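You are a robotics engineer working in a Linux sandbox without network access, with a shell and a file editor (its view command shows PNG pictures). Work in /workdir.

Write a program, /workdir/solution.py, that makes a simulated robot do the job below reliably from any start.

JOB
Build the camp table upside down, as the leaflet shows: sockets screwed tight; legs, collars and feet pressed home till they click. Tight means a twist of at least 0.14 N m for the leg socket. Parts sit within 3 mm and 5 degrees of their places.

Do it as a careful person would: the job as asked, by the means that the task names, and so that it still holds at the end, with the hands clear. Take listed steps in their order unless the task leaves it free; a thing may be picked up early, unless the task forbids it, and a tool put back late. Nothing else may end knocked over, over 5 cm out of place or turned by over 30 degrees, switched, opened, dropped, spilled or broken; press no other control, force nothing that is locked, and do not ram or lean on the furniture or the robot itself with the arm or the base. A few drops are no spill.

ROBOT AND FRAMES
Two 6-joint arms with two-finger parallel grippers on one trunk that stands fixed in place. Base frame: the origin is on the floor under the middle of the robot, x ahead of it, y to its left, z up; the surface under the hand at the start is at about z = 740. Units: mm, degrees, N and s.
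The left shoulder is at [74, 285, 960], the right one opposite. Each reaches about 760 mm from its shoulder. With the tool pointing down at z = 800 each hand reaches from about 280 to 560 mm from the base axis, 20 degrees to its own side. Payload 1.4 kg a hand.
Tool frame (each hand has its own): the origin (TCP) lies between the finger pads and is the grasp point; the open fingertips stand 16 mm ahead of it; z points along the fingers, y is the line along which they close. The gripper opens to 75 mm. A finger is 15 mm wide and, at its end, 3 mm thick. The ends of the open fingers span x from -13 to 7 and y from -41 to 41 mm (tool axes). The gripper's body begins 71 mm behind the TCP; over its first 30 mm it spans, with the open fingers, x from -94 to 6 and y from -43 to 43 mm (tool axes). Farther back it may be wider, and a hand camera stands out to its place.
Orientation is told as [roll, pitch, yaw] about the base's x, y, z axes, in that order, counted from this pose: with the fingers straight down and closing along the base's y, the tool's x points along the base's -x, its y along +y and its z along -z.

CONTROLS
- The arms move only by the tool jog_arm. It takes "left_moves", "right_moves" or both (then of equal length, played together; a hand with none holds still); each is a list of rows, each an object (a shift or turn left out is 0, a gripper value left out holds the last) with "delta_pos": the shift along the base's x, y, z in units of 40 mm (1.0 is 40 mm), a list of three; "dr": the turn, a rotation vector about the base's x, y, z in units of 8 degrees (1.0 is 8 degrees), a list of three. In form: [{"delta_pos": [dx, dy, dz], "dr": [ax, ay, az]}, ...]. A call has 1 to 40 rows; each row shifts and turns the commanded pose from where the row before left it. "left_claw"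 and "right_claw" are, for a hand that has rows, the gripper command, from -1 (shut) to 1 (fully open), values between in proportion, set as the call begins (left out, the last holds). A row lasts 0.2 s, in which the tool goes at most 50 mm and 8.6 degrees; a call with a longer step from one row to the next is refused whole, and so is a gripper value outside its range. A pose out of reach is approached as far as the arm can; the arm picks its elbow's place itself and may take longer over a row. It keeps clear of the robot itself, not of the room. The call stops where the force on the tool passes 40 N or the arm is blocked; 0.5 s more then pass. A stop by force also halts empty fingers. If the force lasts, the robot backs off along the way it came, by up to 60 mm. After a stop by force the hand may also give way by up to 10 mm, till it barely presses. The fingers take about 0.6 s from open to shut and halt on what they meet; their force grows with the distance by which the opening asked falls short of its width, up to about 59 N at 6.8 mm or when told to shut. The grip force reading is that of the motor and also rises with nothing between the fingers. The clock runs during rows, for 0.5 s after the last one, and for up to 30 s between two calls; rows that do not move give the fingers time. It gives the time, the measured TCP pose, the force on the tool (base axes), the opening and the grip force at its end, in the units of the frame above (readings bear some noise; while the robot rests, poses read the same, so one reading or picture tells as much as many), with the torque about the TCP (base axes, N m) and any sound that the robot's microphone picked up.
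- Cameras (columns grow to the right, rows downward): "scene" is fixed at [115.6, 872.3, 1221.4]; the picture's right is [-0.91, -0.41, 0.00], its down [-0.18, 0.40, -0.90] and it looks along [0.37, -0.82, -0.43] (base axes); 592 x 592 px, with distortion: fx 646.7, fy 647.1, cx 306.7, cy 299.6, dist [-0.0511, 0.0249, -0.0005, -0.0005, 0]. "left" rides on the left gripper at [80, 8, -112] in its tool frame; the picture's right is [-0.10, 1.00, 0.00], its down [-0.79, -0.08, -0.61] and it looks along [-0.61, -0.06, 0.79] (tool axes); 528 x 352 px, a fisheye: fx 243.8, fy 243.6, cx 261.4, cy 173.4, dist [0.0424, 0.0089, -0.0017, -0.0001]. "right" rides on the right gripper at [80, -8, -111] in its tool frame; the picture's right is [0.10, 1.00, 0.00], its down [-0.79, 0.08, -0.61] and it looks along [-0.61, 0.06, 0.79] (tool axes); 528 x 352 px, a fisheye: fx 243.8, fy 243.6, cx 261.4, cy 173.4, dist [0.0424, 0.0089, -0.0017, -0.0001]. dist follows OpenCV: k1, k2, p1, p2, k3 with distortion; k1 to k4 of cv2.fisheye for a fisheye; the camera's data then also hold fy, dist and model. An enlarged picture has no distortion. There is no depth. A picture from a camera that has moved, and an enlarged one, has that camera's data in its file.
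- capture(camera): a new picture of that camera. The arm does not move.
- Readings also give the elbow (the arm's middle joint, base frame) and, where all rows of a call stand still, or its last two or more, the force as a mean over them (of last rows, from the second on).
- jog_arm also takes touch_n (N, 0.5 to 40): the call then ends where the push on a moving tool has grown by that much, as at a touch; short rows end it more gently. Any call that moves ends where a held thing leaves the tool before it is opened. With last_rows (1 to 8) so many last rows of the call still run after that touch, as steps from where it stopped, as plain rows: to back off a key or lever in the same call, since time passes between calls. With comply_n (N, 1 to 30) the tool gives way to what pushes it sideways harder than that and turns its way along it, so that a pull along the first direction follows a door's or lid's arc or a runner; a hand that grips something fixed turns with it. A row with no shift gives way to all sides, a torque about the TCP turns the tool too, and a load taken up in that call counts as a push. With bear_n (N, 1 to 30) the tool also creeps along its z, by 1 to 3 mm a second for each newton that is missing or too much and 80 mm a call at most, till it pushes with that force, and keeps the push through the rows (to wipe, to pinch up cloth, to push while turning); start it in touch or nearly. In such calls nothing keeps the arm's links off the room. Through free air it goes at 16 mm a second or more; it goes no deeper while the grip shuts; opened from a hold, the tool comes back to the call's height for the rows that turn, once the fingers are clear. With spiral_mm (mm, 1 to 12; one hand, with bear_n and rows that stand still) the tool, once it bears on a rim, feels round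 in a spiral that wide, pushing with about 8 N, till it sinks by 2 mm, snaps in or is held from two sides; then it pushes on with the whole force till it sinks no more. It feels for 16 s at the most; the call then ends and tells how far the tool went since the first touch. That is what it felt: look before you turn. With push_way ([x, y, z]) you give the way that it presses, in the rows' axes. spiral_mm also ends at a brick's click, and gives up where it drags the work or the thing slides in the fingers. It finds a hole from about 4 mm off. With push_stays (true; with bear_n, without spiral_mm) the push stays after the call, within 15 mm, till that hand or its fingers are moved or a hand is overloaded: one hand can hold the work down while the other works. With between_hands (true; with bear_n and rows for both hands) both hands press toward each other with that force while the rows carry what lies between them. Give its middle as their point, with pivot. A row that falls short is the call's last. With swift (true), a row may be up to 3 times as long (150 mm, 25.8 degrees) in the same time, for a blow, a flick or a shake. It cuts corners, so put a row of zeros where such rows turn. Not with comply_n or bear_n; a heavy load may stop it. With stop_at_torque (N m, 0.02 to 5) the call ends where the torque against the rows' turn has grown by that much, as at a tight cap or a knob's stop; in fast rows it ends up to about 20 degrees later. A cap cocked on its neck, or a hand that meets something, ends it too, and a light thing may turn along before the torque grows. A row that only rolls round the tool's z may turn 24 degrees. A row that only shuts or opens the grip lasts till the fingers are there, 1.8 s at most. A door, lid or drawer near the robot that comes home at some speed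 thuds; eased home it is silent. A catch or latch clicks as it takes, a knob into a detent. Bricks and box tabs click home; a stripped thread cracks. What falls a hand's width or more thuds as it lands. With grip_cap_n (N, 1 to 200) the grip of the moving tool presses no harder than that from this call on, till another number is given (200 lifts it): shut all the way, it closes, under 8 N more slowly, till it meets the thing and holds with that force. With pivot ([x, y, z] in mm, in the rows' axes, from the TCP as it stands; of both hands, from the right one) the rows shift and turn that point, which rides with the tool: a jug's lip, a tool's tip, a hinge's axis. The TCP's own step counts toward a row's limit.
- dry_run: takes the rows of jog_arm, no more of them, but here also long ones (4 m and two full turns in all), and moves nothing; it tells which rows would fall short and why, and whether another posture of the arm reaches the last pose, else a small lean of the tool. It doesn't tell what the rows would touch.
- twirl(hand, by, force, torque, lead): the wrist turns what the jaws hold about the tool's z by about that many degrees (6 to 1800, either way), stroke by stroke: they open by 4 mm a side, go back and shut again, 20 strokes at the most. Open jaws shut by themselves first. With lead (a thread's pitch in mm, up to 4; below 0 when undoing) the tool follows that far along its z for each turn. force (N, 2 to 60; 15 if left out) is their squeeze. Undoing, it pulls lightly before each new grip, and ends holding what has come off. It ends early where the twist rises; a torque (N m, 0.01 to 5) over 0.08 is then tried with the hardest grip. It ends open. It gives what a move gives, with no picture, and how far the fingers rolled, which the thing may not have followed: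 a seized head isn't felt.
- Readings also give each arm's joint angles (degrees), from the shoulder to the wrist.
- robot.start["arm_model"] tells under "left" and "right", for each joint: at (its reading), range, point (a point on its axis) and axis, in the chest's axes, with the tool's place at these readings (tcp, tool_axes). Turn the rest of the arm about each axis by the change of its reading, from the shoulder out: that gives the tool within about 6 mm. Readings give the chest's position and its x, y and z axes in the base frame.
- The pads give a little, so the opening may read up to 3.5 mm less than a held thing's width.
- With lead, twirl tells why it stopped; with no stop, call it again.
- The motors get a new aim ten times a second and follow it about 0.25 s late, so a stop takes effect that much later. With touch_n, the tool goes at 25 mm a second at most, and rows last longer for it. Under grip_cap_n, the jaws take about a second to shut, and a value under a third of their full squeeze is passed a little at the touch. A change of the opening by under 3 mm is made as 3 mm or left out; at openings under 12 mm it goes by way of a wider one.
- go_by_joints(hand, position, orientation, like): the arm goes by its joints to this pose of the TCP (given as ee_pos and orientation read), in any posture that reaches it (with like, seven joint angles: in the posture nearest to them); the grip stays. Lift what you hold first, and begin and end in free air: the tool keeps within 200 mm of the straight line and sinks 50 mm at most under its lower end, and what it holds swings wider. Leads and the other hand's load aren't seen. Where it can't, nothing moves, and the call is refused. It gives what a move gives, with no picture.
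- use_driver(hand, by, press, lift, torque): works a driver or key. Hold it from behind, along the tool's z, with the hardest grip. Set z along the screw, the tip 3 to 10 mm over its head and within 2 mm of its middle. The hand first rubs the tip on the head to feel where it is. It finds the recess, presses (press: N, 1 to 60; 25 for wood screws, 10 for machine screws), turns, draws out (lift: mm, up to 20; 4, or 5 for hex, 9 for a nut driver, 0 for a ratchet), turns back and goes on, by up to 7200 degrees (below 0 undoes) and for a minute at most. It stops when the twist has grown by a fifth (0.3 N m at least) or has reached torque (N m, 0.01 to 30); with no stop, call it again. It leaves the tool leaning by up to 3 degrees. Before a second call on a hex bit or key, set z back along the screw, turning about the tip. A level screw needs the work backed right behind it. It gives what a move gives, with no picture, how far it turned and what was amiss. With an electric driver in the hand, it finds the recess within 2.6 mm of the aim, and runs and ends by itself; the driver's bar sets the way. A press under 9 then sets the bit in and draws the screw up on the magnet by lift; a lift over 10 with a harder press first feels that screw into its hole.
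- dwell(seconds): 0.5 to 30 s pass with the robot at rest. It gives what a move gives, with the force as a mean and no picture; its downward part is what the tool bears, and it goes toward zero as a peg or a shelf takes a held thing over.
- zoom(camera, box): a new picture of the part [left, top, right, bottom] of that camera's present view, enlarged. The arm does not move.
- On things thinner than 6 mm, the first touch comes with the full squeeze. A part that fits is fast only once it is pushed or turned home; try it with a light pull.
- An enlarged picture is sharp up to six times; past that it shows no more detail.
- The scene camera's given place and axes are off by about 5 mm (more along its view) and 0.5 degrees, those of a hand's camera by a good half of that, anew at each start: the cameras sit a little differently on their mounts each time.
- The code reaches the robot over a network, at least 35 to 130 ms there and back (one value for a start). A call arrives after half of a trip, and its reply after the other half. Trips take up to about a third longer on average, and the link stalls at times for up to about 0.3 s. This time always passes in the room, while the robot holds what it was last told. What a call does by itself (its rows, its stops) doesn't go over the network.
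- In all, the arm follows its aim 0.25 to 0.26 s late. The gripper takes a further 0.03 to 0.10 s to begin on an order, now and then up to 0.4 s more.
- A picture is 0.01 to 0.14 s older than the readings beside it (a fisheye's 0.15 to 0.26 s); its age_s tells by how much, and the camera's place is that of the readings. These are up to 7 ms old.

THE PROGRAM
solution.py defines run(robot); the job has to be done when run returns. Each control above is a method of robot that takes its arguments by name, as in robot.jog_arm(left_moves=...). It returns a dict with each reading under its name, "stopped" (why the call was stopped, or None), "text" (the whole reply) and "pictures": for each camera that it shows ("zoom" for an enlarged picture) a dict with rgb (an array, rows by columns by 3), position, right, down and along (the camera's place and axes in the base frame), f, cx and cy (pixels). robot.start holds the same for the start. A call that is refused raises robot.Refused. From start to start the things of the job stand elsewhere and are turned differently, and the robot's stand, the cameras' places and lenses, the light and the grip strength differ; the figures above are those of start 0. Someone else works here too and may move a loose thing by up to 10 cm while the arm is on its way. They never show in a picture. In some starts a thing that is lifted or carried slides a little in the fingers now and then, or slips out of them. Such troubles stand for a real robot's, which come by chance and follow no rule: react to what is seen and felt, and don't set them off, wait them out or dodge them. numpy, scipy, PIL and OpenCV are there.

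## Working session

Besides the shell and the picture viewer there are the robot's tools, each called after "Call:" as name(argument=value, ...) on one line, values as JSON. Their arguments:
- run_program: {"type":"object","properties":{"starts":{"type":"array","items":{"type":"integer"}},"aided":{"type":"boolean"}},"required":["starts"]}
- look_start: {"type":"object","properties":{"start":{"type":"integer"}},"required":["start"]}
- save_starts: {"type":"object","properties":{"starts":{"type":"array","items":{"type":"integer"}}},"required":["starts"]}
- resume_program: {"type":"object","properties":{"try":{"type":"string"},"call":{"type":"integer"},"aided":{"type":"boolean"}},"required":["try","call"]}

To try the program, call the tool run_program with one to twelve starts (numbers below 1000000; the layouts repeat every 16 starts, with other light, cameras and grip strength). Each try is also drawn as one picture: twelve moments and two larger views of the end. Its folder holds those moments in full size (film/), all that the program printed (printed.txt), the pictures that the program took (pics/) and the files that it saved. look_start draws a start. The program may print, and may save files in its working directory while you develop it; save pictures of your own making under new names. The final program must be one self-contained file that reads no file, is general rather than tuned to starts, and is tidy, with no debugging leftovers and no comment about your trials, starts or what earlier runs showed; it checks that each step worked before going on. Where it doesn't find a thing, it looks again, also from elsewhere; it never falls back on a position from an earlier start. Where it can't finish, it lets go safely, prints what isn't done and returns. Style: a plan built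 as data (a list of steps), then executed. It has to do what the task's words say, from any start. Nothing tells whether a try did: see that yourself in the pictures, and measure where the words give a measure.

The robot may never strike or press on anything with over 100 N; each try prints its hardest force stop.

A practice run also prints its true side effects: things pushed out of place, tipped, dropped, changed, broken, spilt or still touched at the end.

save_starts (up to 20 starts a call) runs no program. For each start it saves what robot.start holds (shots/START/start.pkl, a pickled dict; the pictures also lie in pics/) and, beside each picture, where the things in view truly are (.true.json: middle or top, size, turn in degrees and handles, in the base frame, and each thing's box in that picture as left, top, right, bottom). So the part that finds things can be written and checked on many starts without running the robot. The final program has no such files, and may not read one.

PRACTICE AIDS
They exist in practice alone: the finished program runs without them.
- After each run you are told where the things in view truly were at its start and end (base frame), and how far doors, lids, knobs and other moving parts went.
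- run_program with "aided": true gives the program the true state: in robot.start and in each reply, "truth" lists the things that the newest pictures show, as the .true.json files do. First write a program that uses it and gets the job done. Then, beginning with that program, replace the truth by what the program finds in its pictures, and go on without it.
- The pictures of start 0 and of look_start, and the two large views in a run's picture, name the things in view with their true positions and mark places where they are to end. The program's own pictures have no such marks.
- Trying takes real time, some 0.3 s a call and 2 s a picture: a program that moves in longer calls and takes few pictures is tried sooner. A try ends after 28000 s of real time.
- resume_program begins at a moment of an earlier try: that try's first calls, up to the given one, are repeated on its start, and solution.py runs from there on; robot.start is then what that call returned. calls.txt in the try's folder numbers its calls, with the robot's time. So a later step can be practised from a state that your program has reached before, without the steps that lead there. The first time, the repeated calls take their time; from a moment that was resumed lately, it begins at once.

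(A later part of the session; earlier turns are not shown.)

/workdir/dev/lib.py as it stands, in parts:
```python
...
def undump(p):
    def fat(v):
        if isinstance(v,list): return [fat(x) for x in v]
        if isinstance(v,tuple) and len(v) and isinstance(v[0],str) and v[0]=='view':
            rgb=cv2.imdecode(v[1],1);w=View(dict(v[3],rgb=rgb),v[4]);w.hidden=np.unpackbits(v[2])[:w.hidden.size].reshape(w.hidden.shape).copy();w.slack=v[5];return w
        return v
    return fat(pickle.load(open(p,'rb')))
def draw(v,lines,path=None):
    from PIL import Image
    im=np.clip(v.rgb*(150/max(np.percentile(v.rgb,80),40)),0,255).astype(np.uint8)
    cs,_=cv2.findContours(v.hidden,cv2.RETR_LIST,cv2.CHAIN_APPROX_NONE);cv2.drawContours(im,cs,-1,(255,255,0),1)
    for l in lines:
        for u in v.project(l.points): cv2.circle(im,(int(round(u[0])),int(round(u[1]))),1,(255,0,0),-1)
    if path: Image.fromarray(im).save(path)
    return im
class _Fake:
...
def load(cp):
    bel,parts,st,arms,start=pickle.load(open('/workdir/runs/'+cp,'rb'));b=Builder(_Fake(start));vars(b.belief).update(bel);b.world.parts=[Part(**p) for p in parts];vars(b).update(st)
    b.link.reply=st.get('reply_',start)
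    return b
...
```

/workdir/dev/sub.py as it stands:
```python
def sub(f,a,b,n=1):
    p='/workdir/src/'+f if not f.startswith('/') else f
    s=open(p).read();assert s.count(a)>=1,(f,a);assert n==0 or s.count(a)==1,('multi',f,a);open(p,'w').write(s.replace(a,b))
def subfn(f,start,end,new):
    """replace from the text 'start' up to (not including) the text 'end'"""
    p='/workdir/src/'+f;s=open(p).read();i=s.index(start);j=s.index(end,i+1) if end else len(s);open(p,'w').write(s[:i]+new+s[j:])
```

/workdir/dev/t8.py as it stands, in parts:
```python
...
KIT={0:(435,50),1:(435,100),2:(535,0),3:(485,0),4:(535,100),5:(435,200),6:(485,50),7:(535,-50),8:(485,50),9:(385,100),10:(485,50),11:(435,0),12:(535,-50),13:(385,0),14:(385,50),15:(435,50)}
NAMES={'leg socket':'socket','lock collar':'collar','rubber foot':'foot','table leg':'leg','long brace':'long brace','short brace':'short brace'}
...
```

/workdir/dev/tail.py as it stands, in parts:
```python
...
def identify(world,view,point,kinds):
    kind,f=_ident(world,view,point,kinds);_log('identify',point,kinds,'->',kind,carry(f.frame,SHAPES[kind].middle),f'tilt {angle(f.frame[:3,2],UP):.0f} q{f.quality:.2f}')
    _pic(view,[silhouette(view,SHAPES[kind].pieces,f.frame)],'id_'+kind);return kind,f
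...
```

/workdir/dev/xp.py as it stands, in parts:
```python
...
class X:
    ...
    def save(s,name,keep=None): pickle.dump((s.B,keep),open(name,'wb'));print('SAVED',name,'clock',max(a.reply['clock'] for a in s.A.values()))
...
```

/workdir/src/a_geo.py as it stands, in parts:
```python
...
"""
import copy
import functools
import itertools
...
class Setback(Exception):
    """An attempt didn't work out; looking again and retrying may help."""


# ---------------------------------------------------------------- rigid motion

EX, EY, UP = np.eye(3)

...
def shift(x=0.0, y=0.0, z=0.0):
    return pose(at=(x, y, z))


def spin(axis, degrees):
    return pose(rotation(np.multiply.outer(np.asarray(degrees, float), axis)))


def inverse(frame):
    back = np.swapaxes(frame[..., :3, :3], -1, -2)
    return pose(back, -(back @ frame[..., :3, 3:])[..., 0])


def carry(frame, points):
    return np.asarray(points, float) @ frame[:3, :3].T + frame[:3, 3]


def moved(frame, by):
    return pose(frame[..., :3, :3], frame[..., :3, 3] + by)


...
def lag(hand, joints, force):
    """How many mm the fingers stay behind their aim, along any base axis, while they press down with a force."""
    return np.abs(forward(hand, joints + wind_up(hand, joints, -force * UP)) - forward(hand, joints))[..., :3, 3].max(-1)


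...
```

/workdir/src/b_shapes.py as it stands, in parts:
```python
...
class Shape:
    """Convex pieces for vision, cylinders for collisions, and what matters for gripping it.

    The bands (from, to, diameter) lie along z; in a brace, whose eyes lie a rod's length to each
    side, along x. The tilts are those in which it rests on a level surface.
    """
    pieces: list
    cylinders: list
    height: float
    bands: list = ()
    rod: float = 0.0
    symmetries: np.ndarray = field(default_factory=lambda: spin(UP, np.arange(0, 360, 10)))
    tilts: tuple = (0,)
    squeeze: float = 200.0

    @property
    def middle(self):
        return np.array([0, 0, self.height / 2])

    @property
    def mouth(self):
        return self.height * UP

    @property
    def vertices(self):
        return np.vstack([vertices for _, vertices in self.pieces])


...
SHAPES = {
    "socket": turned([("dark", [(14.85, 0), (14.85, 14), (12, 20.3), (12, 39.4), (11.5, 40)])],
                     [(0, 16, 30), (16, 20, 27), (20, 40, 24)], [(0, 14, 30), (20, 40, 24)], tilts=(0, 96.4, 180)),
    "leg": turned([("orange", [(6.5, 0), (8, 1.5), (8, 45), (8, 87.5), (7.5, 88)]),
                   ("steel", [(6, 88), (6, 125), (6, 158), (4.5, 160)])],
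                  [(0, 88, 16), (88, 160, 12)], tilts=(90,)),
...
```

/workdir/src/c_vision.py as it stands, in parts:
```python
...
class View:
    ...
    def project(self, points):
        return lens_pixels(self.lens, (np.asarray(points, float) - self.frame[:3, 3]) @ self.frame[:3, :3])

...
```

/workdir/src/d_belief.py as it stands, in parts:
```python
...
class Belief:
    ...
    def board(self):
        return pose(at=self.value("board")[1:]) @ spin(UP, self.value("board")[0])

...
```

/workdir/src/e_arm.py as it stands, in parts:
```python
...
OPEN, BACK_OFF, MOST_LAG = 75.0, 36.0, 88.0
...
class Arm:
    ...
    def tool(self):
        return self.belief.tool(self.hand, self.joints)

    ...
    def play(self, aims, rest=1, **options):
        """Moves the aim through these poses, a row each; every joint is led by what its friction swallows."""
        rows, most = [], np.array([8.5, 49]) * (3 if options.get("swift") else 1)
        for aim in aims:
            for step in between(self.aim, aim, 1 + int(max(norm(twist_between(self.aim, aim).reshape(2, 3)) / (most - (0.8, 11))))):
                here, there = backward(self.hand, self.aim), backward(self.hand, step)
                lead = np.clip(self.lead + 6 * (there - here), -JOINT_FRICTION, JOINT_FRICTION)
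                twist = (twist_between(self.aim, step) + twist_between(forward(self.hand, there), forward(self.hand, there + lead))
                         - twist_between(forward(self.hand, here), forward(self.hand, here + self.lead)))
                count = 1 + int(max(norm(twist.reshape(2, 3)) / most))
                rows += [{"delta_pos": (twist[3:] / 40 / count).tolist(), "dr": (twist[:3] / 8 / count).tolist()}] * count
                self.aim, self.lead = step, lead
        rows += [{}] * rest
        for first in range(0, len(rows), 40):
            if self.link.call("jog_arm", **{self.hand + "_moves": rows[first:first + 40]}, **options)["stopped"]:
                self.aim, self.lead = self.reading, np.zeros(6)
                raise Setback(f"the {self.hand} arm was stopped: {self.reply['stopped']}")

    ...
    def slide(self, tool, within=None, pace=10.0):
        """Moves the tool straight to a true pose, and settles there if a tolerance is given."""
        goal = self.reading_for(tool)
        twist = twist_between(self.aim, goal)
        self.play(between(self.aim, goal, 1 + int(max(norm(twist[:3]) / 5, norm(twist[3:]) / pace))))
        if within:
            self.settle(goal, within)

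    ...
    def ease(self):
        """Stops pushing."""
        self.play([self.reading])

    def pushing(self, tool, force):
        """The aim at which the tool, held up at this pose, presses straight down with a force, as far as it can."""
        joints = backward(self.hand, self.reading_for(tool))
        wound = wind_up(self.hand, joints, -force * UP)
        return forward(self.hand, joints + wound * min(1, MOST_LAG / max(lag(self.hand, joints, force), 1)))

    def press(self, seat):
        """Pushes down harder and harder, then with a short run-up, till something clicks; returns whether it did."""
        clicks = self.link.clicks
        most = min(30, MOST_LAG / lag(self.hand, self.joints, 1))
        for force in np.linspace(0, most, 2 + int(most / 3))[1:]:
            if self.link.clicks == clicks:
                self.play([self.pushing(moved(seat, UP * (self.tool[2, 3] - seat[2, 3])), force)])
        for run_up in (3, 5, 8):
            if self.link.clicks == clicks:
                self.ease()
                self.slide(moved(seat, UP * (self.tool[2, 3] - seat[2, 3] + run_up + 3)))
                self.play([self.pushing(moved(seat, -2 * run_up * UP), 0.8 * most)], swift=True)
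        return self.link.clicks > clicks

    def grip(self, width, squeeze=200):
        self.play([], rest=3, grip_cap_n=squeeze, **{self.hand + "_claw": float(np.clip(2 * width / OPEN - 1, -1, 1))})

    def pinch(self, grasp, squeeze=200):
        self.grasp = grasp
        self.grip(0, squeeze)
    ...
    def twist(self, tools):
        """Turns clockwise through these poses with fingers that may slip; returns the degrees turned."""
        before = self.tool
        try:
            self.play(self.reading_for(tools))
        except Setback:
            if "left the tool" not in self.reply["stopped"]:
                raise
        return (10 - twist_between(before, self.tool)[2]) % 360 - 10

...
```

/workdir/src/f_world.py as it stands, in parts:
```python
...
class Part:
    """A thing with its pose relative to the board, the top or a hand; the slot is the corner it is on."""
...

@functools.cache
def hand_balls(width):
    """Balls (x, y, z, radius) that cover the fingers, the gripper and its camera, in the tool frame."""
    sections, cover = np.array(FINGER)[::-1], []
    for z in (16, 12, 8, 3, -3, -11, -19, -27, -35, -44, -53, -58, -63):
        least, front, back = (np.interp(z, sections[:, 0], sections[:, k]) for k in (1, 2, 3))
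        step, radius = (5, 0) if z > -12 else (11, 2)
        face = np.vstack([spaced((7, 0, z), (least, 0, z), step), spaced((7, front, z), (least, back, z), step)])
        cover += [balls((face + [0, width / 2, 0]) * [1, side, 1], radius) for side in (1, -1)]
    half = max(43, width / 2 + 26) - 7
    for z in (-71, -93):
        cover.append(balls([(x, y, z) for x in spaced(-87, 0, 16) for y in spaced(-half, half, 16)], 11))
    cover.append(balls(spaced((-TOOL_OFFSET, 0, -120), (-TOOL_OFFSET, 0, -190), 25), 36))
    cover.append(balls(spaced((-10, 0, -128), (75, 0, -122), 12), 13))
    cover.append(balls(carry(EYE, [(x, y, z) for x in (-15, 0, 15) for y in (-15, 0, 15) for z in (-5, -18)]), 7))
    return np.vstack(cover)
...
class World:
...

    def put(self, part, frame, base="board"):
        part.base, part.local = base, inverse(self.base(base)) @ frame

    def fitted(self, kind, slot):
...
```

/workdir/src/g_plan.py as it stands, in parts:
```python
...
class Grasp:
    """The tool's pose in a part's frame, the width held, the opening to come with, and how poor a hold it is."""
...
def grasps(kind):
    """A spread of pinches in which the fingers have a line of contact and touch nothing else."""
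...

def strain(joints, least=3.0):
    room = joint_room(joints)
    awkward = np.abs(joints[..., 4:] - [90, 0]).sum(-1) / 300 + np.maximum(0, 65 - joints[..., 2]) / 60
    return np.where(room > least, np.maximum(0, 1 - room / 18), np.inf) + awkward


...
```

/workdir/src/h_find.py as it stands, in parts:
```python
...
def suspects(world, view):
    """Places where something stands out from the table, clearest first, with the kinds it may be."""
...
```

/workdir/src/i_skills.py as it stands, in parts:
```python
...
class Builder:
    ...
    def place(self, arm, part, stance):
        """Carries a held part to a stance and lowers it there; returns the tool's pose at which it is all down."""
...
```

Call:
run_program(starts=[16,17,18,19,20,21,24,25,27,28,29,30])

```text
start 16: the program ran to its end; ended at 130 s after 145 calls; force stops 0; side effects: none; picture: runs/027_start16/film.png
truly, at the start (base frame, mm): long brace middle [435.0, 435.0, 763.0], turned 0.0 degrees; short brace middle [435.0, 319.0, 763.0], turned 0.0 degrees; long brace middle [435.0, 377.0, 763.0], turned 0.0 degrees; short brace middle [435.0, 261.0, 763.0], turned 0.0 degrees; leg socket middle [369.0, -227.0, 765.0], turned 128.0 degrees; table leg middle [550.0, -162.0, 831.0], turned -90.0 degrees; lock collar middle [374.0, -164.0, 757.0], turned 56.0 degrees; rubber foot middle [465.0, -162.0, 762.0], turned -90.0 degrees; leg socket middle [516.0, -404.0, 754.0], turned 124.0 degrees; table leg middle [550.0, -219.0, 831.0], turned -90.0 degrees; lock collar middle [440.0, -224.0, 757.0], turned 167.0 degrees; rubber foot middle [570.0, -423.0, 751.0], turned -133.0 degrees; leg socket middle [628.0, -298.0, 754.0], turned -20.0 degrees; table leg middle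 [550.0, -276.0, 831.0], turned -90.0 degrees; lock collar middle [443.0, -318.0, 757.0], turned 43.0 degrees; rubber foot middle [512.0, -288.0, 762.0], turned -141.0 degrees
truly, at the end (base frame, mm): long brace middle [435.0, 435.0, 763.0], turned 0.0 degrees; short brace middle [435.0, 319.0, 763.0], turned 0.0 degrees; long brace middle [435.0, 377.0, 763.0], turned 0.0 degrees; short brace middle [435.0, 261.0, 763.0], turned 0.0 degrees; leg socket middle [369.0, -227.0, 765.0], turned 128.0 degrees; table leg middle [550.0, -162.0, 831.0], turned -90.0 degrees; lock collar middle [374.0, -164.0, 757.0], turned 56.0 degrees; rubber foot middle [465.0, -162.0, 762.0], turned -90.0 degrees; leg socket middle [516.0, -404.0, 754.0], turned 124.0 degrees; table leg middle [550.0, -219.0, 831.0], turned -90.0 degrees; lock collar middle [440.0, -224.0, 757.0], turned 167.0 degrees; rubber foot middle [570.0, -423.0, 751.0], turned -133.0 degrees; leg socket middle [628.0, -298.0, 754.0], turned -20.0 degrees; table leg middle [550.0, -276.0, 831.0], turned -90.0 degrees; lock collar middle [443.0, -318.0, 757.0], turned 43.0 degrees; rubber foot middle [512.0, -288.0, 762.0], turned -141.0 degrees

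start 17: the program ran to its end; ended at 132 s after 153 calls; force stops 0; side effects: none; picture: runs/027_start17/film.png
truly, at the start (base frame, mm): long brace middle [435.0, 485.0, 763.0], turned 0.0 degrees; short brace middle [435.0, 369.0, 763.0], turned 0.0 degrees; long brace middle [435.0, 427.0, 763.0], turned 0.0 degrees; short brace middle [435.0, 311.0, 763.0], turned 0.0 degrees; leg socket middle [311.0, -354.0, 754.0], turned 169.0 degrees; table leg middle [550.0, -112.0, 831.0], turned -90.0 degrees; lock collar middle [362.0, -114.0, 757.0], turned -143.0 degrees; rubber foot middle [465.0, -112.0, 762.0], turned -90.0 degrees; leg socket middle [246.0, -258.0, 753.0], turned 123.0 degrees; table leg middle [550.0, -169.0, 831.0], turned -90.0 degrees; lock collar middle [637.0, -226.0, 746.0], turned 177.0 degrees; rubber foot middle [573.0, -367.0, 751.0], turned 14.0 degrees; leg socket middle [451.0, -376.0, 754.0], turned -65.0 degrees; table leg middle [550.0, -226.0, 831.0], turned -90.0 degrees; lock collar middle [390.0, -226.0, 757.0], turned -90.0 degrees; rubber foot middle [445.0, -246.0, 762.0], turned 105.0 degrees
truly, at the end (base frame, mm): long brace middle [435.0, 485.0, 763.0], turned 0.0 degrees; short brace middle [435.0, 369.0, 763.0], turned 0.0 degrees; long brace middle [435.0, 427.0, 763.0], turned 0.0 degrees; short brace middle [435.0, 311.0, 763.0], turned 0.0 degrees; leg socket middle [311.0, -354.0, 754.0], turned 169.0 degrees; table leg middle [550.0, -112.0, 831.0], turned -90.0 degrees; lock collar middle [362.0, -114.0, 757.0], turned -143.0 degrees; rubber foot middle [465.0, -112.0, 762.0], turned -90.0 degrees; leg socket middle [246.0, -258.0, 753.0], turned 123.0 degrees; table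 leg middle [550.0, -169.0, 831.0], turned -90.0 degrees; lock collar middle [637.0, -226.0, 746.0], turned 177.0 degrees; rubber foot middle [573.0, -367.0, 751.0], turned 14.0 degrees; leg socket middle [451.0, -376.0, 754.0], turned -65.0 degrees; table leg middle [550.0, -226.0, 831.0], turned -90.0 degrees; lock collar middle [390.0, -226.0, 757.0], turned -90.0 degrees; rubber foot middle [445.0, -246.0, 762.0], turned 105.0 degrees

start 18: the program ran to its end; ended at 136 s after 135 calls; force stops 0; side effects: none; picture: runs/027_start18/film.png
truly, at the start (base frame, mm): long brace middle [535.0, 385.0, 763.0], turned 0.0 degrees; short brace middle [535.0, 269.0, 763.0], turned 0.0 degrees; long brace middle [535.0, 327.0, 763.0], turned 0.0 degrees; short brace middle [535.0, 211.0, 763.0], turned 0.0 degrees; leg socket middle [364.0, -110.0, 760.0], turned -161.0 degrees; table leg middle [650.0, -212.0, 831.0], turned -90.0 degrees; lock collar middle [461.0, -212.0, 757.0], turned -91.0 degrees; rubber foot middle [553.0, -193.0, 762.0], turned 21.0 degrees; leg socket middle [390.0, -278.0, 765.0], turned -87.0 degrees; table leg middle [650.0, -269.0, 831.0], turned -90.0 degrees; lock collar middle [557.0, -239.0, 757.0], turned 25.0 degrees; rubber foot middle [744.0, -292.0, 751.0], turned 104.0 degrees; leg socket middle [419.0, -440.0, 754.0], turned -66.0 degrees; table leg middle [650.0, -326.0, 831.0], turned -90.0 degrees; lock collar middle [603.0, -373.0, 757.0], turned -164.0 degrees; rubber foot middle [530.0, -316.0, 762.0], turned 169.0 degrees
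truly, at the end (base frame, mm): long brace middle [535.0, 385.0, 763.0], turned 0.0 degrees; short brace middle [535.0, 269.0, 763.0], turned 0.0 degrees; long brace middle [535.0, 327.0, 763.0], turned 0.0 degrees; short brace middle [535.0, 211.0, 763.0], turned 0.0 degrees; leg socket middle [364.0, -110.0, 760.0], turned -161.0 degrees; table leg middle [650.0, -212.0, 831.0], turned -90.0 degrees; lock collar middle [461.0, -212.0, 757.0], turned -91.0 degrees; rubber foot middle [553.0, -193.0, 762.0], turned 21.0 degrees; leg socket middle [390.0, -278.0, 765.0], turned -87.0 degrees; table leg middle [650.0, -269.0, 831.0], turned -90.0 degrees; lock collar middle [557.0, -239.0, 757.0], turned 25.0 degrees; rubber foot middle [744.0, -292.0, 751.0], turned 104.0 degrees; leg socket middle [419.0, -440.0, 754.0], turned -66.0 degrees; table leg middle [650.0, -326.0, 831.0], turned -90.0 degrees; lock collar middle [603.0, -373.0, 757.0], turned -164.0 degrees; rubber foot middle [530.0, -316.0, 762.0], turned 169.0 degrees

start 19: the program ran to its end; ended at 122 s after 134 calls; force stops 0; side effects: none; picture: runs/027_start19/film.png
truly, at the start (base frame, mm): long brace middle [485.0, 385.0, 763.0], turned 0.0 degrees; short brace middle [485.0, 269.0, 763.0], turned 0.0 degrees; long brace middle [485.0, 327.0, 763.0], turned 0.0 degrees; short brace middle [485.0, 211.0, 763.0], turned 0.0 degrees; leg socket middle [351.0, -336.0, 765.0], turned -103.0 degrees; table leg middle [600.0, -212.0, 831.0], turned -90.0 degrees; lock collar middle [440.0, -212.0, 757.0], turned -90.0 degrees; rubber foot middle [515.0, -212.0, 762.0], turned -90.0 degrees; leg socket middle [554.0, -454.0, 754.0], turned -88.0 degrees; table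 leg middle [600.0, -269.0, 831.0], turned -90.0 degrees; lock collar middle [299.0, -128.0, 746.0], turned 40.0 degrees; rubber foot middle [391.0, -387.0, 762.0], turned 21.0 degrees; leg socket middle [299.0, -444.0, 754.0], turned -172.0 degrees; table leg middle [600.0, -326.0, 831.0], turned -90.0 degrees; lock collar middle [440.0, -326.0, 757.0], turned -90.0 degrees; rubber foot middle [543.0, -338.0, 762.0], turned -97.0 degrees
truly, at the end (base frame, mm): long brace middle [485.0, 385.0, 763.0], turned 0.0 degrees; short brace middle [485.0, 269.0, 763.0], turned 0.0 degrees; long brace middle [485.0, 327.0, 763.0], turned 0.0 degrees; short brace middle [485.0, 211.0, 763.0], turned 0.0 degrees; leg socket middle [351.0, -336.0, 765.0], turned -103.0 degrees; table leg middle [600.0, -212.0, 831.0], turned -90.0 degrees; lock collar middle [440.0, -212.0, 757.0], turned -90.0 degrees; rubber foot middle [515.0, -212.0, 762.0], turned -90.0 degrees; leg socket middle [554.0, -454.0, 754.0], turned -88.0 degrees; table leg middle [600.0, -269.0, 831.0], turned -90.0 degrees; lock collar middle [299.0, -128.0, 746.0], turned 40.0 degrees; rubber foot middle [391.0, -387.0, 762.0], turned 21.0 degrees; leg socket middle [299.0, -444.0, 754.0], turned -172.0 degrees; table leg middle [600.0, -326.0, 831.0], turned -90.0 degrees; lock collar middle [440.0, -326.0, 757.0], turned -90.0 degrees; rubber foot middle [543.0, -338.0, 762.0], turned -97.0 degrees

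start 20: the program ran to its end; ended at 119 s after 127 calls; force stops 0; side effects: none; picture: runs/027_start20/film.png
truly, at the start (base frame, mm): long brace middle [535.0, 485.0, 763.0], turned 0.0 degrees; short brace middle [535.0, 369.0, 763.0], turned 0.0 degrees; long brace middle [535.0, 427.0, 763.0], turned 0.0 degrees; short brace middle [535.0, 311.0, 763.0], turned 0.0 degrees; leg socket middle [354.0, -143.0, 754.0], turned -86.0 degrees; table leg middle [650.0, -112.0, 831.0], turned -90.0 degrees; lock collar middle [468.0, -89.0, 757.0], turned -134.0 degrees; rubber foot middle [565.0, -112.0, 762.0], turned -90.0 degrees; leg socket middle [491.0, -355.0, 754.0], turned 163.0 degrees; table leg middle [650.0, -169.0, 831.0], turned -90.0 degrees; lock collar middle [539.0, -190.0, 757.0], turned -96.0 degrees; rubber foot middle [419.0, -293.0, 762.0], turned -172.0 degrees; leg socket middle [696.0, -374.0, 754.0], turned -107.0 degrees; table leg middle [650.0, -226.0, 831.0], turned -90.0 degrees; lock collar middle [526.0, -228.0, 757.0], turned 9.0 degrees; rubber foot middle [565.0, -226.0, 762.0], turned -90.0 degrees
truly, at the end (base frame, mm): long brace middle [535.0, 485.0, 763.0], turned 0.0 degrees; short brace middle [535.0, 369.0, 763.0], turned 0.0 degrees; long brace middle [535.0, 427.0, 763.0], turned 0.0 degrees; short brace middle [535.0, 311.0, 763.0], turned 0.0 degrees; leg socket middle [354.0, -143.0, 754.0], turned -86.0 degrees; table leg middle [650.0, -112.0, 831.0], turned -90.0 degrees; lock collar middle [468.0, -89.0, 757.0], turned -134.0 degrees; rubber foot middle [565.0, -112.0, 762.0], turned -90.0 degrees; leg socket middle [491.0, -355.0, 754.0], turned 163.0 degrees; table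 leg middle [650.0, -169.0, 831.0], turned -90.0 degrees; lock collar middle [539.0, -190.0, 757.0], turned -96.0 degrees; rubber foot middle [419.0, -293.0, 762.0], turned -172.0 degrees; leg socket middle [696.0, -374.0, 754.0], turned -107.0 degrees; table leg middle [650.0, -226.0, 831.0], turned -90.0 degrees; lock collar middle [526.0, -228.0, 757.0], turned 9.0 degrees; rubber foot middle [565.0, -226.0, 762.0], turned -90.0 degrees

start 21: the program ran to its end; ended at 132 s after 154 calls; force stops 0; side effects: none; picture: runs/027_start21/film.png
truly, at the start (base frame, mm): long brace middle [435.0, 585.0, 763.0], turned 0.0 degrees; short brace middle [435.0, 469.0, 763.0], turned 0.0 degrees; long brace middle [435.0, 527.0, 763.0], turned 0.0 degrees; short brace middle [435.0, 411.0, 763.0], turned 0.0 degrees; leg socket middle [282.0, 217.0, 765.0], turned 103.0 degrees; table leg middle [550.0, -12.0, 831.0], turned -90.0 degrees; lock collar middle [390.0, -12.0, 757.0], turned -90.0 degrees; rubber foot middle [484.0, -15.0, 762.0], turned 33.0 degrees; leg socket middle [476.0, -275.0, 754.0], turned -92.0 degrees; table leg middle [550.0, -69.0, 831.0], turned -90.0 degrees; lock collar middle [290.0, 145.0, 757.0], turned -35.0 degrees; rubber foot middle [381.0, -206.0, 762.0], turned -41.0 degrees; leg socket middle [631.0, -115.0, 754.0], turned 8.0 degrees; table leg middle [550.0, -126.0, 831.0], turned -90.0 degrees; lock collar middle [513.0, -123.0, 757.0], turned 151.0 degrees; rubber foot middle [411.0, -141.0, 762.0], turned 29.0 degrees
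truly, at the end (base frame, mm): long brace middle [435.0, 585.0, 763.0], turned 0.0 degrees; short brace middle [435.0, 469.0, 763.0], turned 0.0 degrees; long brace middle [435.0, 527.0, 763.0], turned 0.0 degrees; short brace middle [435.0, 411.0, 763.0], turned 0.0 degrees; leg socket middle [282.0, 217.0, 765.0], turned 103.0 degrees; table leg middle [550.0, -12.0, 831.0], turned -90.0 degrees; lock collar middle [390.0, -12.0, 757.0], turned -90.0 degrees; rubber foot middle [484.0, -15.0, 762.0], turned 33.0 degrees; leg socket middle [476.0, -275.0, 754.0], turned -92.0 degrees; table leg middle [550.0, -69.0, 831.0], turned -90.0 degrees; lock collar middle [290.0, 145.0, 757.0], turned -35.0 degrees; rubber foot middle [381.0, -206.0, 762.0], turned -41.0 degrees; leg socket middle [631.0, -115.0, 754.0], turned 8.0 degrees; table leg middle [550.0, -126.0, 831.0], turned -90.0 degrees; lock collar middle [513.0, -123.0, 757.0], turned 151.0 degrees; rubber foot middle [411.0, -141.0, 762.0], turned 29.0 degrees

start 24: the program ran to its end; ended at 132 s after 155 calls; force stops 0; side effects: none; picture: runs/027_start24/film.png
truly, at the start (base frame, mm): long brace middle [485.0, 435.0, 763.0], turned 0.0 degrees; short brace middle [485.0, 319.0, 763.0], turned 0.0 degrees; long brace middle [485.0, 377.0, 763.0], turned 0.0 degrees; short brace middle [485.0, 261.0, 763.0], turned 0.0 degrees; leg socket middle [286.0, -136.0, 753.0], turned -149.0 degrees; table leg middle [600.0, -162.0, 831.0], turned -90.0 degrees; lock collar middle [449.0, -148.0, 757.0], turned 145.0 degrees; rubber foot middle [515.0, -162.0, 762.0], turned -90.0 degrees; leg socket middle [394.0, -226.0, 765.0], turned -158.0 degrees; table leg middle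 [600.0, -219.0, 831.0], turned -90.0 degrees; lock collar middle [450.0, -392.0, 746.0], turned 10.0 degrees; rubber foot middle [661.0, -243.0, 751.0], turned -117.0 degrees; leg socket middle [512.0, -427.0, 754.0], turned -163.0 degrees; table leg middle [600.0, -276.0, 831.0], turned -90.0 degrees; lock collar middle [508.0, -294.0, 757.0], turned 55.0 degrees; rubber foot middle [552.0, -276.0, 762.0], turned 32.0 degrees
truly, at the end (base frame, mm): long brace middle [485.0, 435.0, 763.0], turned 0.0 degrees; short brace middle [485.0, 319.0, 763.0], turned 0.0 degrees; long brace middle [485.0, 377.0, 763.0], turned 0.0 degrees; short brace middle [485.0, 261.0, 763.0], turned 0.0 degrees; leg socket middle [286.0, -136.0, 753.0], turned -149.0 degrees; table leg middle [600.0, -162.0, 831.0], turned -90.0 degrees; lock collar middle [449.0, -148.0, 757.0], turned 145.0 degrees; rubber foot middle [515.0, -162.0, 762.0], turned -90.0 degrees; leg socket middle [394.0, -226.0, 765.0], turned -158.0 degrees; table leg middle [600.0, -219.0, 831.0], turned -90.0 degrees; lock collar middle [450.0, -392.0, 746.0], turned 10.0 degrees; rubber foot middle [661.0, -243.0, 751.0], turned -117.0 degrees; leg socket middle [512.0, -427.0, 754.0], turned -163.0 degrees; table leg middle [600.0, -276.0, 831.0], turned -90.0 degrees; lock collar middle [508.0, -294.0, 757.0], turned 55.0 degrees; rubber foot middle [552.0, -276.0, 762.0], turned 32.0 degrees

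start 25: the program ran to its end; ended at 131 s after 147 calls; force stops 0; side effects: none; picture: runs/027_start25/film.png
truly, at the start (base frame, mm): long brace middle [385.0, 485.0, 763.0], turned 0.0 degrees; short brace middle [385.0, 369.0, 763.0], turned 0.0 degrees; long brace middle [385.0, 427.0, 763.0], turned 0.0 degrees; short brace middle [385.0, 311.0, 763.0], turned 0.0 degrees; leg socket middle [201.0, -325.0, 754.0], turned -130.0 degrees; table leg middle [500.0, -112.0, 831.0], turned -90.0 degrees; lock collar middle [317.0, -98.0, 757.0], turned -118.0 degrees; rubber foot middle [380.0, -88.0, 762.0], turned -29.0 degrees; leg socket middle [351.0, -356.0, 754.0], turned 123.0 degrees; table leg middle [500.0, -169.0, 831.0], turned -90.0 degrees; lock collar middle [461.0, -291.0, 757.0], turned -146.0 degrees; rubber foot middle [555.0, -293.0, 751.0], turned -60.0 degrees; leg socket middle [236.0, -94.0, 765.0], turned 44.0 degrees; table leg middle [500.0, -226.0, 831.0], turned -90.0 degrees; lock collar middle [340.0, -226.0, 757.0], turned -90.0 degrees; rubber foot middle [453.0, -241.0, 762.0], turned 176.0 degrees
truly, at the end (base frame, mm): long brace middle [385.0, 485.0, 763.0], turned 0.0 degrees; short brace middle [385.0, 369.0, 763.0], turned 0.0 degrees; long brace middle [385.0, 427.0, 763.0], turned 0.0 degrees; short brace middle [385.0, 311.0, 763.0], turned 0.0 degrees; leg socket middle [201.0, -325.0, 754.0], turned -130.0 degrees; table leg middle [500.0, -112.0, 831.0], turned -90.0 degrees; lock collar middle [317.0, -98.0, 757.0], turned -118.0 degrees; rubber foot middle [380.0, -88.0, 762.0], turned -29.0 degrees; leg socket middle [351.0, -356.0, 754.0], turned 123.0 degrees; table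 leg middle [500.0, -169.0, 831.0], turned -90.0 degrees; lock collar middle [461.0, -291.0, 757.0], turned -146.0 degrees; rubber foot middle [555.0, -293.0, 751.0], turned -60.0 degrees; leg socket middle [236.0, -94.0, 765.0], turned 44.0 degrees; table leg middle [500.0, -226.0, 831.0], turned -90.0 degrees; lock collar middle [340.0, -226.0, 757.0], turned -90.0 degrees; rubber foot middle [453.0, -241.0, 762.0], turned 176.0 degrees

start 27: the program ran to its end; ended at 141 s after 163 calls; force stops 0; side effects: none; picture: runs/027_start27/film.png
truly, at the start (base frame, mm): long brace middle [435.0, 385.0, 763.0], turned 0.0 degrees; short brace middle [435.0, 269.0, 763.0], turned 0.0 degrees; long brace middle [435.0, 327.0, 763.0], turned 0.0 degrees; short brace middle [435.0, 211.0, 763.0], turned 0.0 degrees; leg socket middle [237.0, -100.0, 760.0], turned 167.0 degrees; table leg middle [550.0, -212.0, 831.0], turned -90.0 degrees; lock collar middle [371.0, -220.0, 757.0], turned -92.0 degrees; rubber foot middle [481.0, -204.0, 762.0], turned -90.0 degrees; leg socket middle [615.0, -301.0, 754.0], turned -50.0 degrees; table leg middle [550.0, -269.0, 831.0], turned -90.0 degrees; lock collar middle [588.0, -489.0, 746.0], turned 20.0 degrees; rubber foot middle [608.0, -398.0, 751.0], turned -3.0 degrees; leg socket middle [298.0, -294.0, 765.0], turned -44.0 degrees; table leg middle [550.0, -326.0, 831.0], turned -90.0 degrees; lock collar middle [390.0, -326.0, 757.0], turned -90.0 degrees; rubber foot middle [465.0, -326.0, 762.0], turned -90.0 degrees
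truly, at the end (base frame, mm): long brace middle [435.0, 385.0, 763.0], turned 0.0 degrees; short brace middle [435.0, 269.0, 763.0], turned 0.0 degrees; long brace middle [435.0, 327.0, 763.0], turned 0.0 degrees; short brace middle [435.0, 211.0, 763.0], turned 0.0 degrees; leg socket middle [237.0, -100.0, 760.0], turned 167.0 degrees; table leg middle [550.0, -212.0, 831.0], turned -90.0 degrees; lock collar middle [371.0, -220.0, 757.0], turned -92.0 degrees; rubber foot middle [481.0, -204.0, 762.0], turned -90.0 degrees; leg socket middle [615.0, -301.0, 754.0], turned -50.0 degrees; table leg middle [550.0, -269.0, 831.0], turned -90.0 degrees; lock collar middle [588.0, -489.0, 746.0], turned 20.0 degrees; rubber foot middle [608.0, -398.0, 751.0], turned -3.0 degrees; table leg middle [550.0, -326.0, 831.0], turned -90.0 degrees; lock collar middle [390.0, -326.0, 757.0], turned -90.0 degrees; rubber foot middle [465.0, -326.0, 762.0], turned -90.0 degrees; leg socket middle [313.0, -220.0, 765.0], turned -14.0 degrees

start 28: the program ran to its end; ended at 135 s after 133 calls; force stops 0; side effects: none; picture: runs/027_start28/film.png
truly, at the start (base frame, mm): long brace middle [535.0, 335.0, 763.0], turned 0.0 degrees; short brace middle [535.0, 219.0, 763.0], turned 0.0 degrees; long brace middle [535.0, 277.0, 763.0], turned 0.0 degrees; short brace middle [535.0, 161.0, 763.0], turned 0.0 degrees; leg socket middle [721.0, -338.0, 754.0], turned 21.0 degrees; table leg middle [650.0, -262.0, 831.0], turned -90.0 degrees; lock collar middle [476.0, -241.0, 757.0], turned 168.0 degrees; rubber foot middle [564.0, -250.0, 762.0], turned 127.0 degrees; leg socket middle [585.0, -493.0, 754.0], turned -167.0 degrees; table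 leg middle [650.0, -319.0, 831.0], turned -90.0 degrees; lock collar middle [390.0, -202.0, 757.0], turned -46.0 degrees; rubber foot middle [359.0, -105.0, 751.0], turned -65.0 degrees; leg socket middle [513.0, -325.0, 765.0], turned -158.0 degrees; table leg middle [650.0, -376.0, 831.0], turned -90.0 degrees; lock collar middle [521.0, -371.0, 757.0], turned 156.0 degrees; rubber foot middle [565.0, -376.0, 762.0], turned -90.0 degrees
truly, at the end (base frame, mm): long brace middle [535.0, 335.0, 763.0], turned 0.0 degrees; short brace middle [535.0, 219.0, 763.0], turned 0.0 degrees; long brace middle [535.0, 277.0, 763.0], turned 0.0 degrees; short brace middle [535.0, 161.0, 763.0], turned 0.0 degrees; leg socket middle [721.0, -338.0, 754.0], turned 21.0 degrees; table leg middle [650.0, -262.0, 831.0], turned -90.0 degrees; lock collar middle [476.0, -241.0, 757.0], turned 168.0 degrees; rubber foot middle [564.0, -250.0, 762.0], turned 127.0 degrees; leg socket middle [585.0, -493.0, 754.0], turned -167.0 degrees; table leg middle [650.0, -319.0, 831.0], turned -90.0 degrees; lock collar middle [390.0, -202.0, 757.0], turned -46.0 degrees; leg socket middle [513.0, -325.0, 765.0], turned -158.0 degrees; table leg middle [650.0, -376.0, 831.0], turned -90.0 degrees; lock collar middle [521.0, -371.0, 757.0], turned 156.0 degrees; rubber foot middle [565.0, -376.0, 762.0], turned -90.0 degrees; leg socket middle [505.0, -512.0, 754.0], turned -26.0 degrees

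start 29: the program ran to its end; ended at 122 s after 139 calls; force stops 0; side effects: none; picture: runs/027_start29/film.png
truly, at the start (base frame, mm): long brace middle [385.0, 385.0, 763.0], turned 0.0 degrees; short brace middle [385.0, 269.0, 763.0], turned 0.0 degrees; long brace middle [385.0, 327.0, 763.0], turned 0.0 degrees; short brace middle [385.0, 211.0, 763.0], turned 0.0 degrees; leg socket middle [462.0, -431.0, 761.0], turned -86.0 degrees; table leg middle [500.0, -212.0, 831.0], turned -90.0 degrees; lock collar middle [328.0, -209.0, 757.0], turned 15.0 degrees; rubber foot middle [460.0, -196.0, 762.0], turned 59.0 degrees; leg socket middle [238.0, -444.0, 754.0], turned -111.0 degrees; table leg middle [500.0, -269.0, 831.0], turned -90.0 degrees; lock collar middle [615.0, -370.0, 746.0], turned -60.0 degrees; rubber foot middle [269.0, -375.0, 762.0], turned -147.0 degrees; leg socket middle [339.0, -437.0, 759.0], turned -45.0 degrees; table leg middle [500.0, -326.0, 831.0], turned -90.0 degrees; lock collar middle [340.0, -326.0, 757.0], turned -90.0 degrees; rubber foot middle [381.0, -336.0, 762.0], turned 31.0 degrees
truly, at the end (base frame, mm): long brace middle [385.0, 385.0, 763.0], turned 0.0 degrees; short brace middle [385.0, 269.0, 763.0], turned 0.0 degrees; long brace middle [385.0, 327.0, 763.0], turned 0.0 degrees; short brace middle [385.0, 211.0, 763.0], turned 0.0 degrees; leg socket middle [462.0, -431.0, 761.0], turned -86.0 degrees; table leg middle [500.0, -212.0, 831.0], turned -90.0 degrees; lock collar middle [328.0, -209.0, 757.0], turned 15.0 degrees; rubber foot middle [460.0, -196.0, 762.0], turned 59.0 degrees; leg socket middle [238.0, -444.0, 754.0], turned -111.0 degrees; table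 leg middle [500.0, -269.0, 831.0], turned -90.0 degrees; lock collar middle [615.0, -370.0, 746.0], turned -60.0 degrees; rubber foot middle [269.0, -375.0, 762.0], turned -147.0 degrees; leg socket middle [339.0, -437.0, 759.0], turned -45.0 degrees; table leg middle [500.0, -326.0, 831.0], turned -90.0 degrees; lock collar middle [340.0, -326.0, 757.0], turned -90.0 degrees; rubber foot middle [381.0, -336.0, 762.0], turned 31.0 degrees

start 30: the program ran to its end; ended at 140 s after 136 calls; force stops 0; side effects: none; picture: runs/027_start30/film.png
truly, at the start (base frame, mm): long brace middle [385.0, 435.0, 763.0], turned 0.0 degrees; short brace middle [385.0, 319.0, 763.0], turned 0.0 degrees; long brace middle [385.0, 377.0, 763.0], turned 0.0 degrees; short brace middle [385.0, 261.0, 763.0], turned 0.0 degrees; leg socket middle [203.0, -374.0, 754.0], turned 159.0 degrees; table leg middle [500.0, -162.0, 831.0], turned -90.0 degrees; lock collar middle [318.0, -152.0, 757.0], turned 95.0 degrees; rubber foot middle [373.0, -148.0, 762.0], turned 90.0 degrees; leg socket middle [305.0, -396.0, 754.0], turned -99.0 degrees; table leg middle [500.0, -219.0, 831.0], turned -90.0 degrees; lock collar middle [218.0, 9.0, 751.0], turned -59.0 degrees; rubber foot middle [349.0, -211.0, 762.0], turned -178.0 degrees; leg socket middle [447.0, -181.0, 765.0], turned 46.0 degrees; table leg middle [500.0, -276.0, 831.0], turned -90.0 degrees; lock collar middle [454.0, -283.0, 757.0], turned 49.0 degrees; rubber foot middle [444.0, -330.0, 762.0], turned 98.0 degrees
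truly, at the end (base frame, mm): long brace middle [385.0, 435.0, 763.0], turned 0.0 degrees; short brace middle [385.0, 319.0, 763.0], turned 0.0 degrees; long brace middle [385.0, 377.0, 763.0], turned 0.0 degrees; short brace middle [385.0, 261.0, 763.0], turned 0.0 degrees; leg socket middle [203.0, -374.0, 754.0], turned 159.0 degrees; table leg middle [500.0, -162.0, 831.0], turned -90.0 degrees; lock collar middle [318.0, -152.0, 757.0], turned 95.0 degrees; rubber foot middle [373.0, -148.0, 762.0], turned 90.0 degrees; leg socket middle [305.0, -396.0, 754.0], turned -99.0 degrees; table leg middle [500.0, -219.0, 831.0], turned -90.0 degrees; lock collar middle [218.0, 9.0, 751.0], turned -59.0 degrees; rubber foot middle [349.0, -211.0, 762.0], turned -178.0 degrees; leg socket middle [447.0, -181.0, 765.0], turned 46.0 degrees; table leg middle [500.0, -276.0, 831.0], turned -90.0 degrees; lock collar middle [454.0, -283.0, 757.0], turned 49.0 degrees; rubber foot middle [444.0, -330.0, 762.0], turned 98.0 degrees
```

```bash
cd /workdir; grep -h -e 'END pics' -e CRASH runs/027*/out.txt; cat > dev/s1.py <<'E'
exec(open('/workdir/dev/t8.py').read().split("if __name__")[0])
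def restore(s,state):
    d=pickle.load(open(f'/workdir/shots/{s%16}/start.pkl','rb'));b=Builder(_Fake(d));bel,parts,reply=state
    vars(b.belief).update(bel);b.world.parts=[Part(**p) for p in parts];b.link.reply={**d,**reply};return b
def truths(s):
    out=[]
    for f in glob.glob(f'/workdir/shots/{s%16}/pics/*.true.json'):
        for t in json.load(open(f))['things']:
            if NAMES[t['name']] in('socket','collar','foot'): out.append((NAMES[t['name']],tuple(np.array(t['centre'])-[*KIT[s%16],751]),t['tilt']))
    return sorted(set(out))
if __name__=='__main__':
  res=[]
  for s in map(int,sys.argv[2:]):
    T=truths(s)
    for f in sorted(glob.glob(f'/workdir/runs/027_start{s}/dump/*_id.pkl')):
        view,hand,state,point,kinds=undump(f);b=restore(s,state);t=time.time()
        kind,fit=identify(b.world,view,point,[k for k in kinds if not SHAPES[k].rod and k!='leg'] or ['socket'])
        c=carry(inverse(b.belief.board)@fit.frame,SHAPES[kind].middle);p=carry(inverse(b.belief.board),point)
        res.append(dict(s=s,f=f,kind=kind,fit=fit,c=c,p=p,kinds=kinds,t=time.time()-t))
  pickle.dump(res,open(sys.argv[1],'wb'))
E
(python dev/s1.py /tmp/a.pkl 16 17 18 19 20 21 & python dev/s1.py /tmp/b.pkl 24 25 27 28 29 30; wait); ls runs/027*/dump/*_id.pkl | wc -l
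```

```text
[145 128] END pics 117 cpu 36
[153 130] END pics 125 cpu 37
[135 133] END pics 107 cpu 34
[134 120] END pics 104 cpu 33
[127 117] END pics 99 cpu 33
[154 130] END pics 124 cpu 36
[155 130] END pics 125 cpu 36
[147 129] END pics 119 cpu 36
[163 139] END pics 133 cpu 38
[133 132] END pics 105 cpu 33
[139 120] END pics 113 cpu 36
[136 138] END pics 107 cpu 35
Still running in the background as job /tmp/bash_jobs.1000/01465a591dba (pid 5711).
```

```bash
cd /workdir; ls runs/027*/dump/*_id.pkl | wc -l; cat > dev/s2.py <<'E'
exec(open('/workdir/dev/s1.py').read().split("if __name__")[0])
from PIL import Image
ims=[]
for s,k in zip(sys.argv[1::2],sys.argv[2::2]):
    f=sorted(glob.glob(f'/workdir/runs/027_start{s}/dump/*_wide.pkl'))[int(k)]
    view,hand,state=undump(f);b=restore(int(s),state);im=draw(view,[])
    for p,kinds in suspects(b.world,view):
        u=view.project(p);cv2.circle(im,(int(u[0]),int(u[1])),4,(255,0,0) if len(kinds)>1 else (0,255,0),1)
    ims.append(im)
Image.fromarray(np.vstack([np.hstack(ims[i:i+2]) for i in range(0,len(ims),2)])).save('/tmp/w.png')
E
python dev/s2.py 16 0 16 3 21 0 21 2 28 0 28 4
```

```text
1054Traceback (most recent call last):
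  File "/workdir/dev/s2.py", line 1, in <module>
    exec(open('/workdir/dev/s1.py').read().split("if __name__")[0])
    ~~~~^^^^^^^^^^^^^^^^^^^^^^^^^^^^^^^^^^^^^^^^^^^^^^^^^^^^^^^^^^^
  File "<string>", line 1
    exec(open('/workdir/dev/t8.py').read().split("
                                                 ^
SyntaxError: unterminated string literal (detected at line 1)
```

View /tmp/w.png

```text
The path /tmp/w.png does not exist. Please provide a valid path.
```

```bash
cd /workdir; python - <<'E'
t8=open('dev/t8.py').read();s1=open('dev/s1.py').read()
base=t8.split("if __name__")[0]+s1.split('\n',1)[1].split("if __name__")[0]
open('dev/base.py','w').write(base)
E
sed -i "1s/.*/exec(open('\/workdir\/dev\/base.py').read())/" dev/s2.py; python dev/s2.py 16 0 16 3 21 0 21 2 28 0 28 4
```

```text
(no output)
```

View /tmp/w.png

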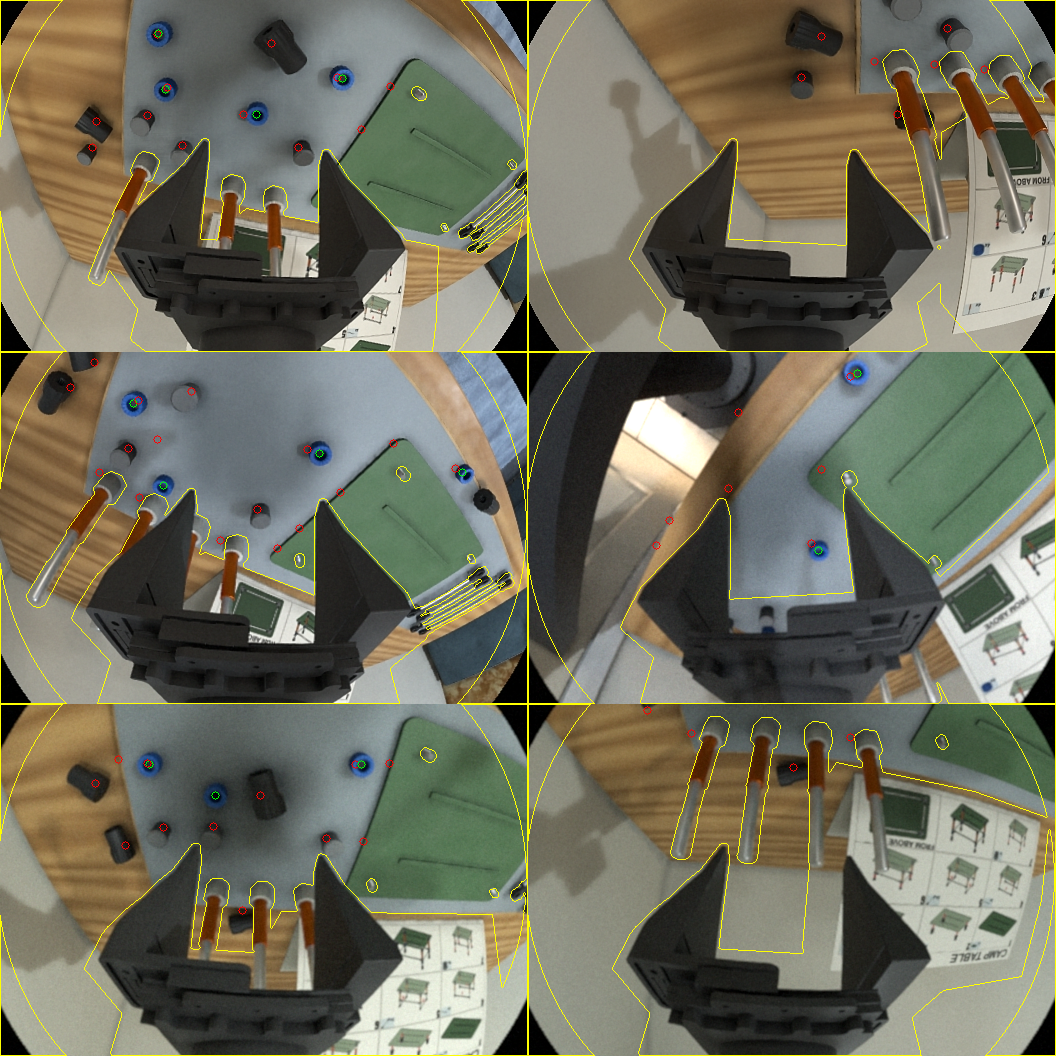

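```bash
cd /workdir; cp -r src /tmp/src_before; cat > /tmp/e1.py <<'E'
exec(open('/workdir/dev/sub.py').read())
sub('a_geo.py','import copy\n','import contextlib\nimport copy\n')
subfn('e_arm.py','    def press(self, seat):','    def grip(','''    def press(self, seat):
        """Pushes down harder and harder, then with a short run-up, till something clicks; returns whether it did."""
        def level(above):
            return moved(seat, UP * (self.tool[2, 3] - seat[2, 3] + above))

        clicks, most = self.link.clicks, min(30, MOST_LAG / lag(self.hand, self.joints, 1))
        with contextlib.suppress(Stopped):
            for force in np.linspace(0, most, 2 + int(most / 3))[1:]:
                if self.link.clicks == clicks:
                    self.play([self.pushing(level(0), force)])
        for run_up in (3, 5, 8):
            if self.link.clicks == clicks and self.holding:
                with contextlib.suppress(Stopped):
                    self.ease()
                    self.slide(level(run_up + 3))
                    self.play([self.pushing(moved(seat, -2 * run_up * UP), 0.8 * most)], swift=True)
        return self.link.clicks > clicks

''')
sub('a_geo.py','''retrying may help."""
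''','''retrying may help."""


class Stopped(Setback):
    """The robot ended a move early."""
''')
sub('e_arm.py','raise Setback(f"the {self.hand} arm was stopped','raise Stopped(f"the {self.hand} arm was stopped')
sub('e_arm.py','''        except Setback:
            if "left the tool"''','''        except Stopped:
            if "left the tool"''')
sub('f_world.py','''    def put(self, part, frame, base="board"):
        part.base, part.local = base, inverse(self.base(base)) @ frame
''','''    def ground(self, frame):
        return "top" if self.level(frame[:3, 3]) > self.belief.board[2, 3] else "board"

    def put(self, part, frame, hand=None):
        part.base = hand or self.ground(frame)
        part.local = inverse(self.base(part.base)) @ frame

    def without(self, parts):
        world = copy.copy(self)
        world.parts = [part for part in self.parts if part not in parts]
        return world
''')
sub('g_plan.py','''def strain(''','''@functools.cache
def rough_grasps(kind):
    """Narrow and slanted pinches, only good for getting a part out of a tight place."""
    shape = SHAPES[kind]
    found = []
    for grasp, slant in itertools.product(grasps(kind), (0,) if shape.long else (-22, -11, 0, 11, 22)):
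        frame = shift(*shape.middle) @ spin(EX, slant) @ shift(*-shape.middle) @ grasp.frame
        across = carry(inverse(frame), shape.vertices)[:, 1]
        width = np.ptp(across) if slant else grasp.width
        frame = frame @ shift(y=(across.min() + across.max()) / 2 * bool(slant))
        found.append(Grasp(frame, width, round(width + 7), grasp.cost + abs(slant) / 20))
    return found


def strain(''')
sub('b_shapes.py','''    @property
    def mouth(self):''','''    @property
    def long(self):
        return self.rod > 0 or self.height > 50

    @property
    def mouth(self):''')
E
python /tmp/e1.py; sleep 420; ls /tmp/a.pkl /tmp/b.pkl
```

```text
/tmp/a.pkl
/tmp/b.pkl
```

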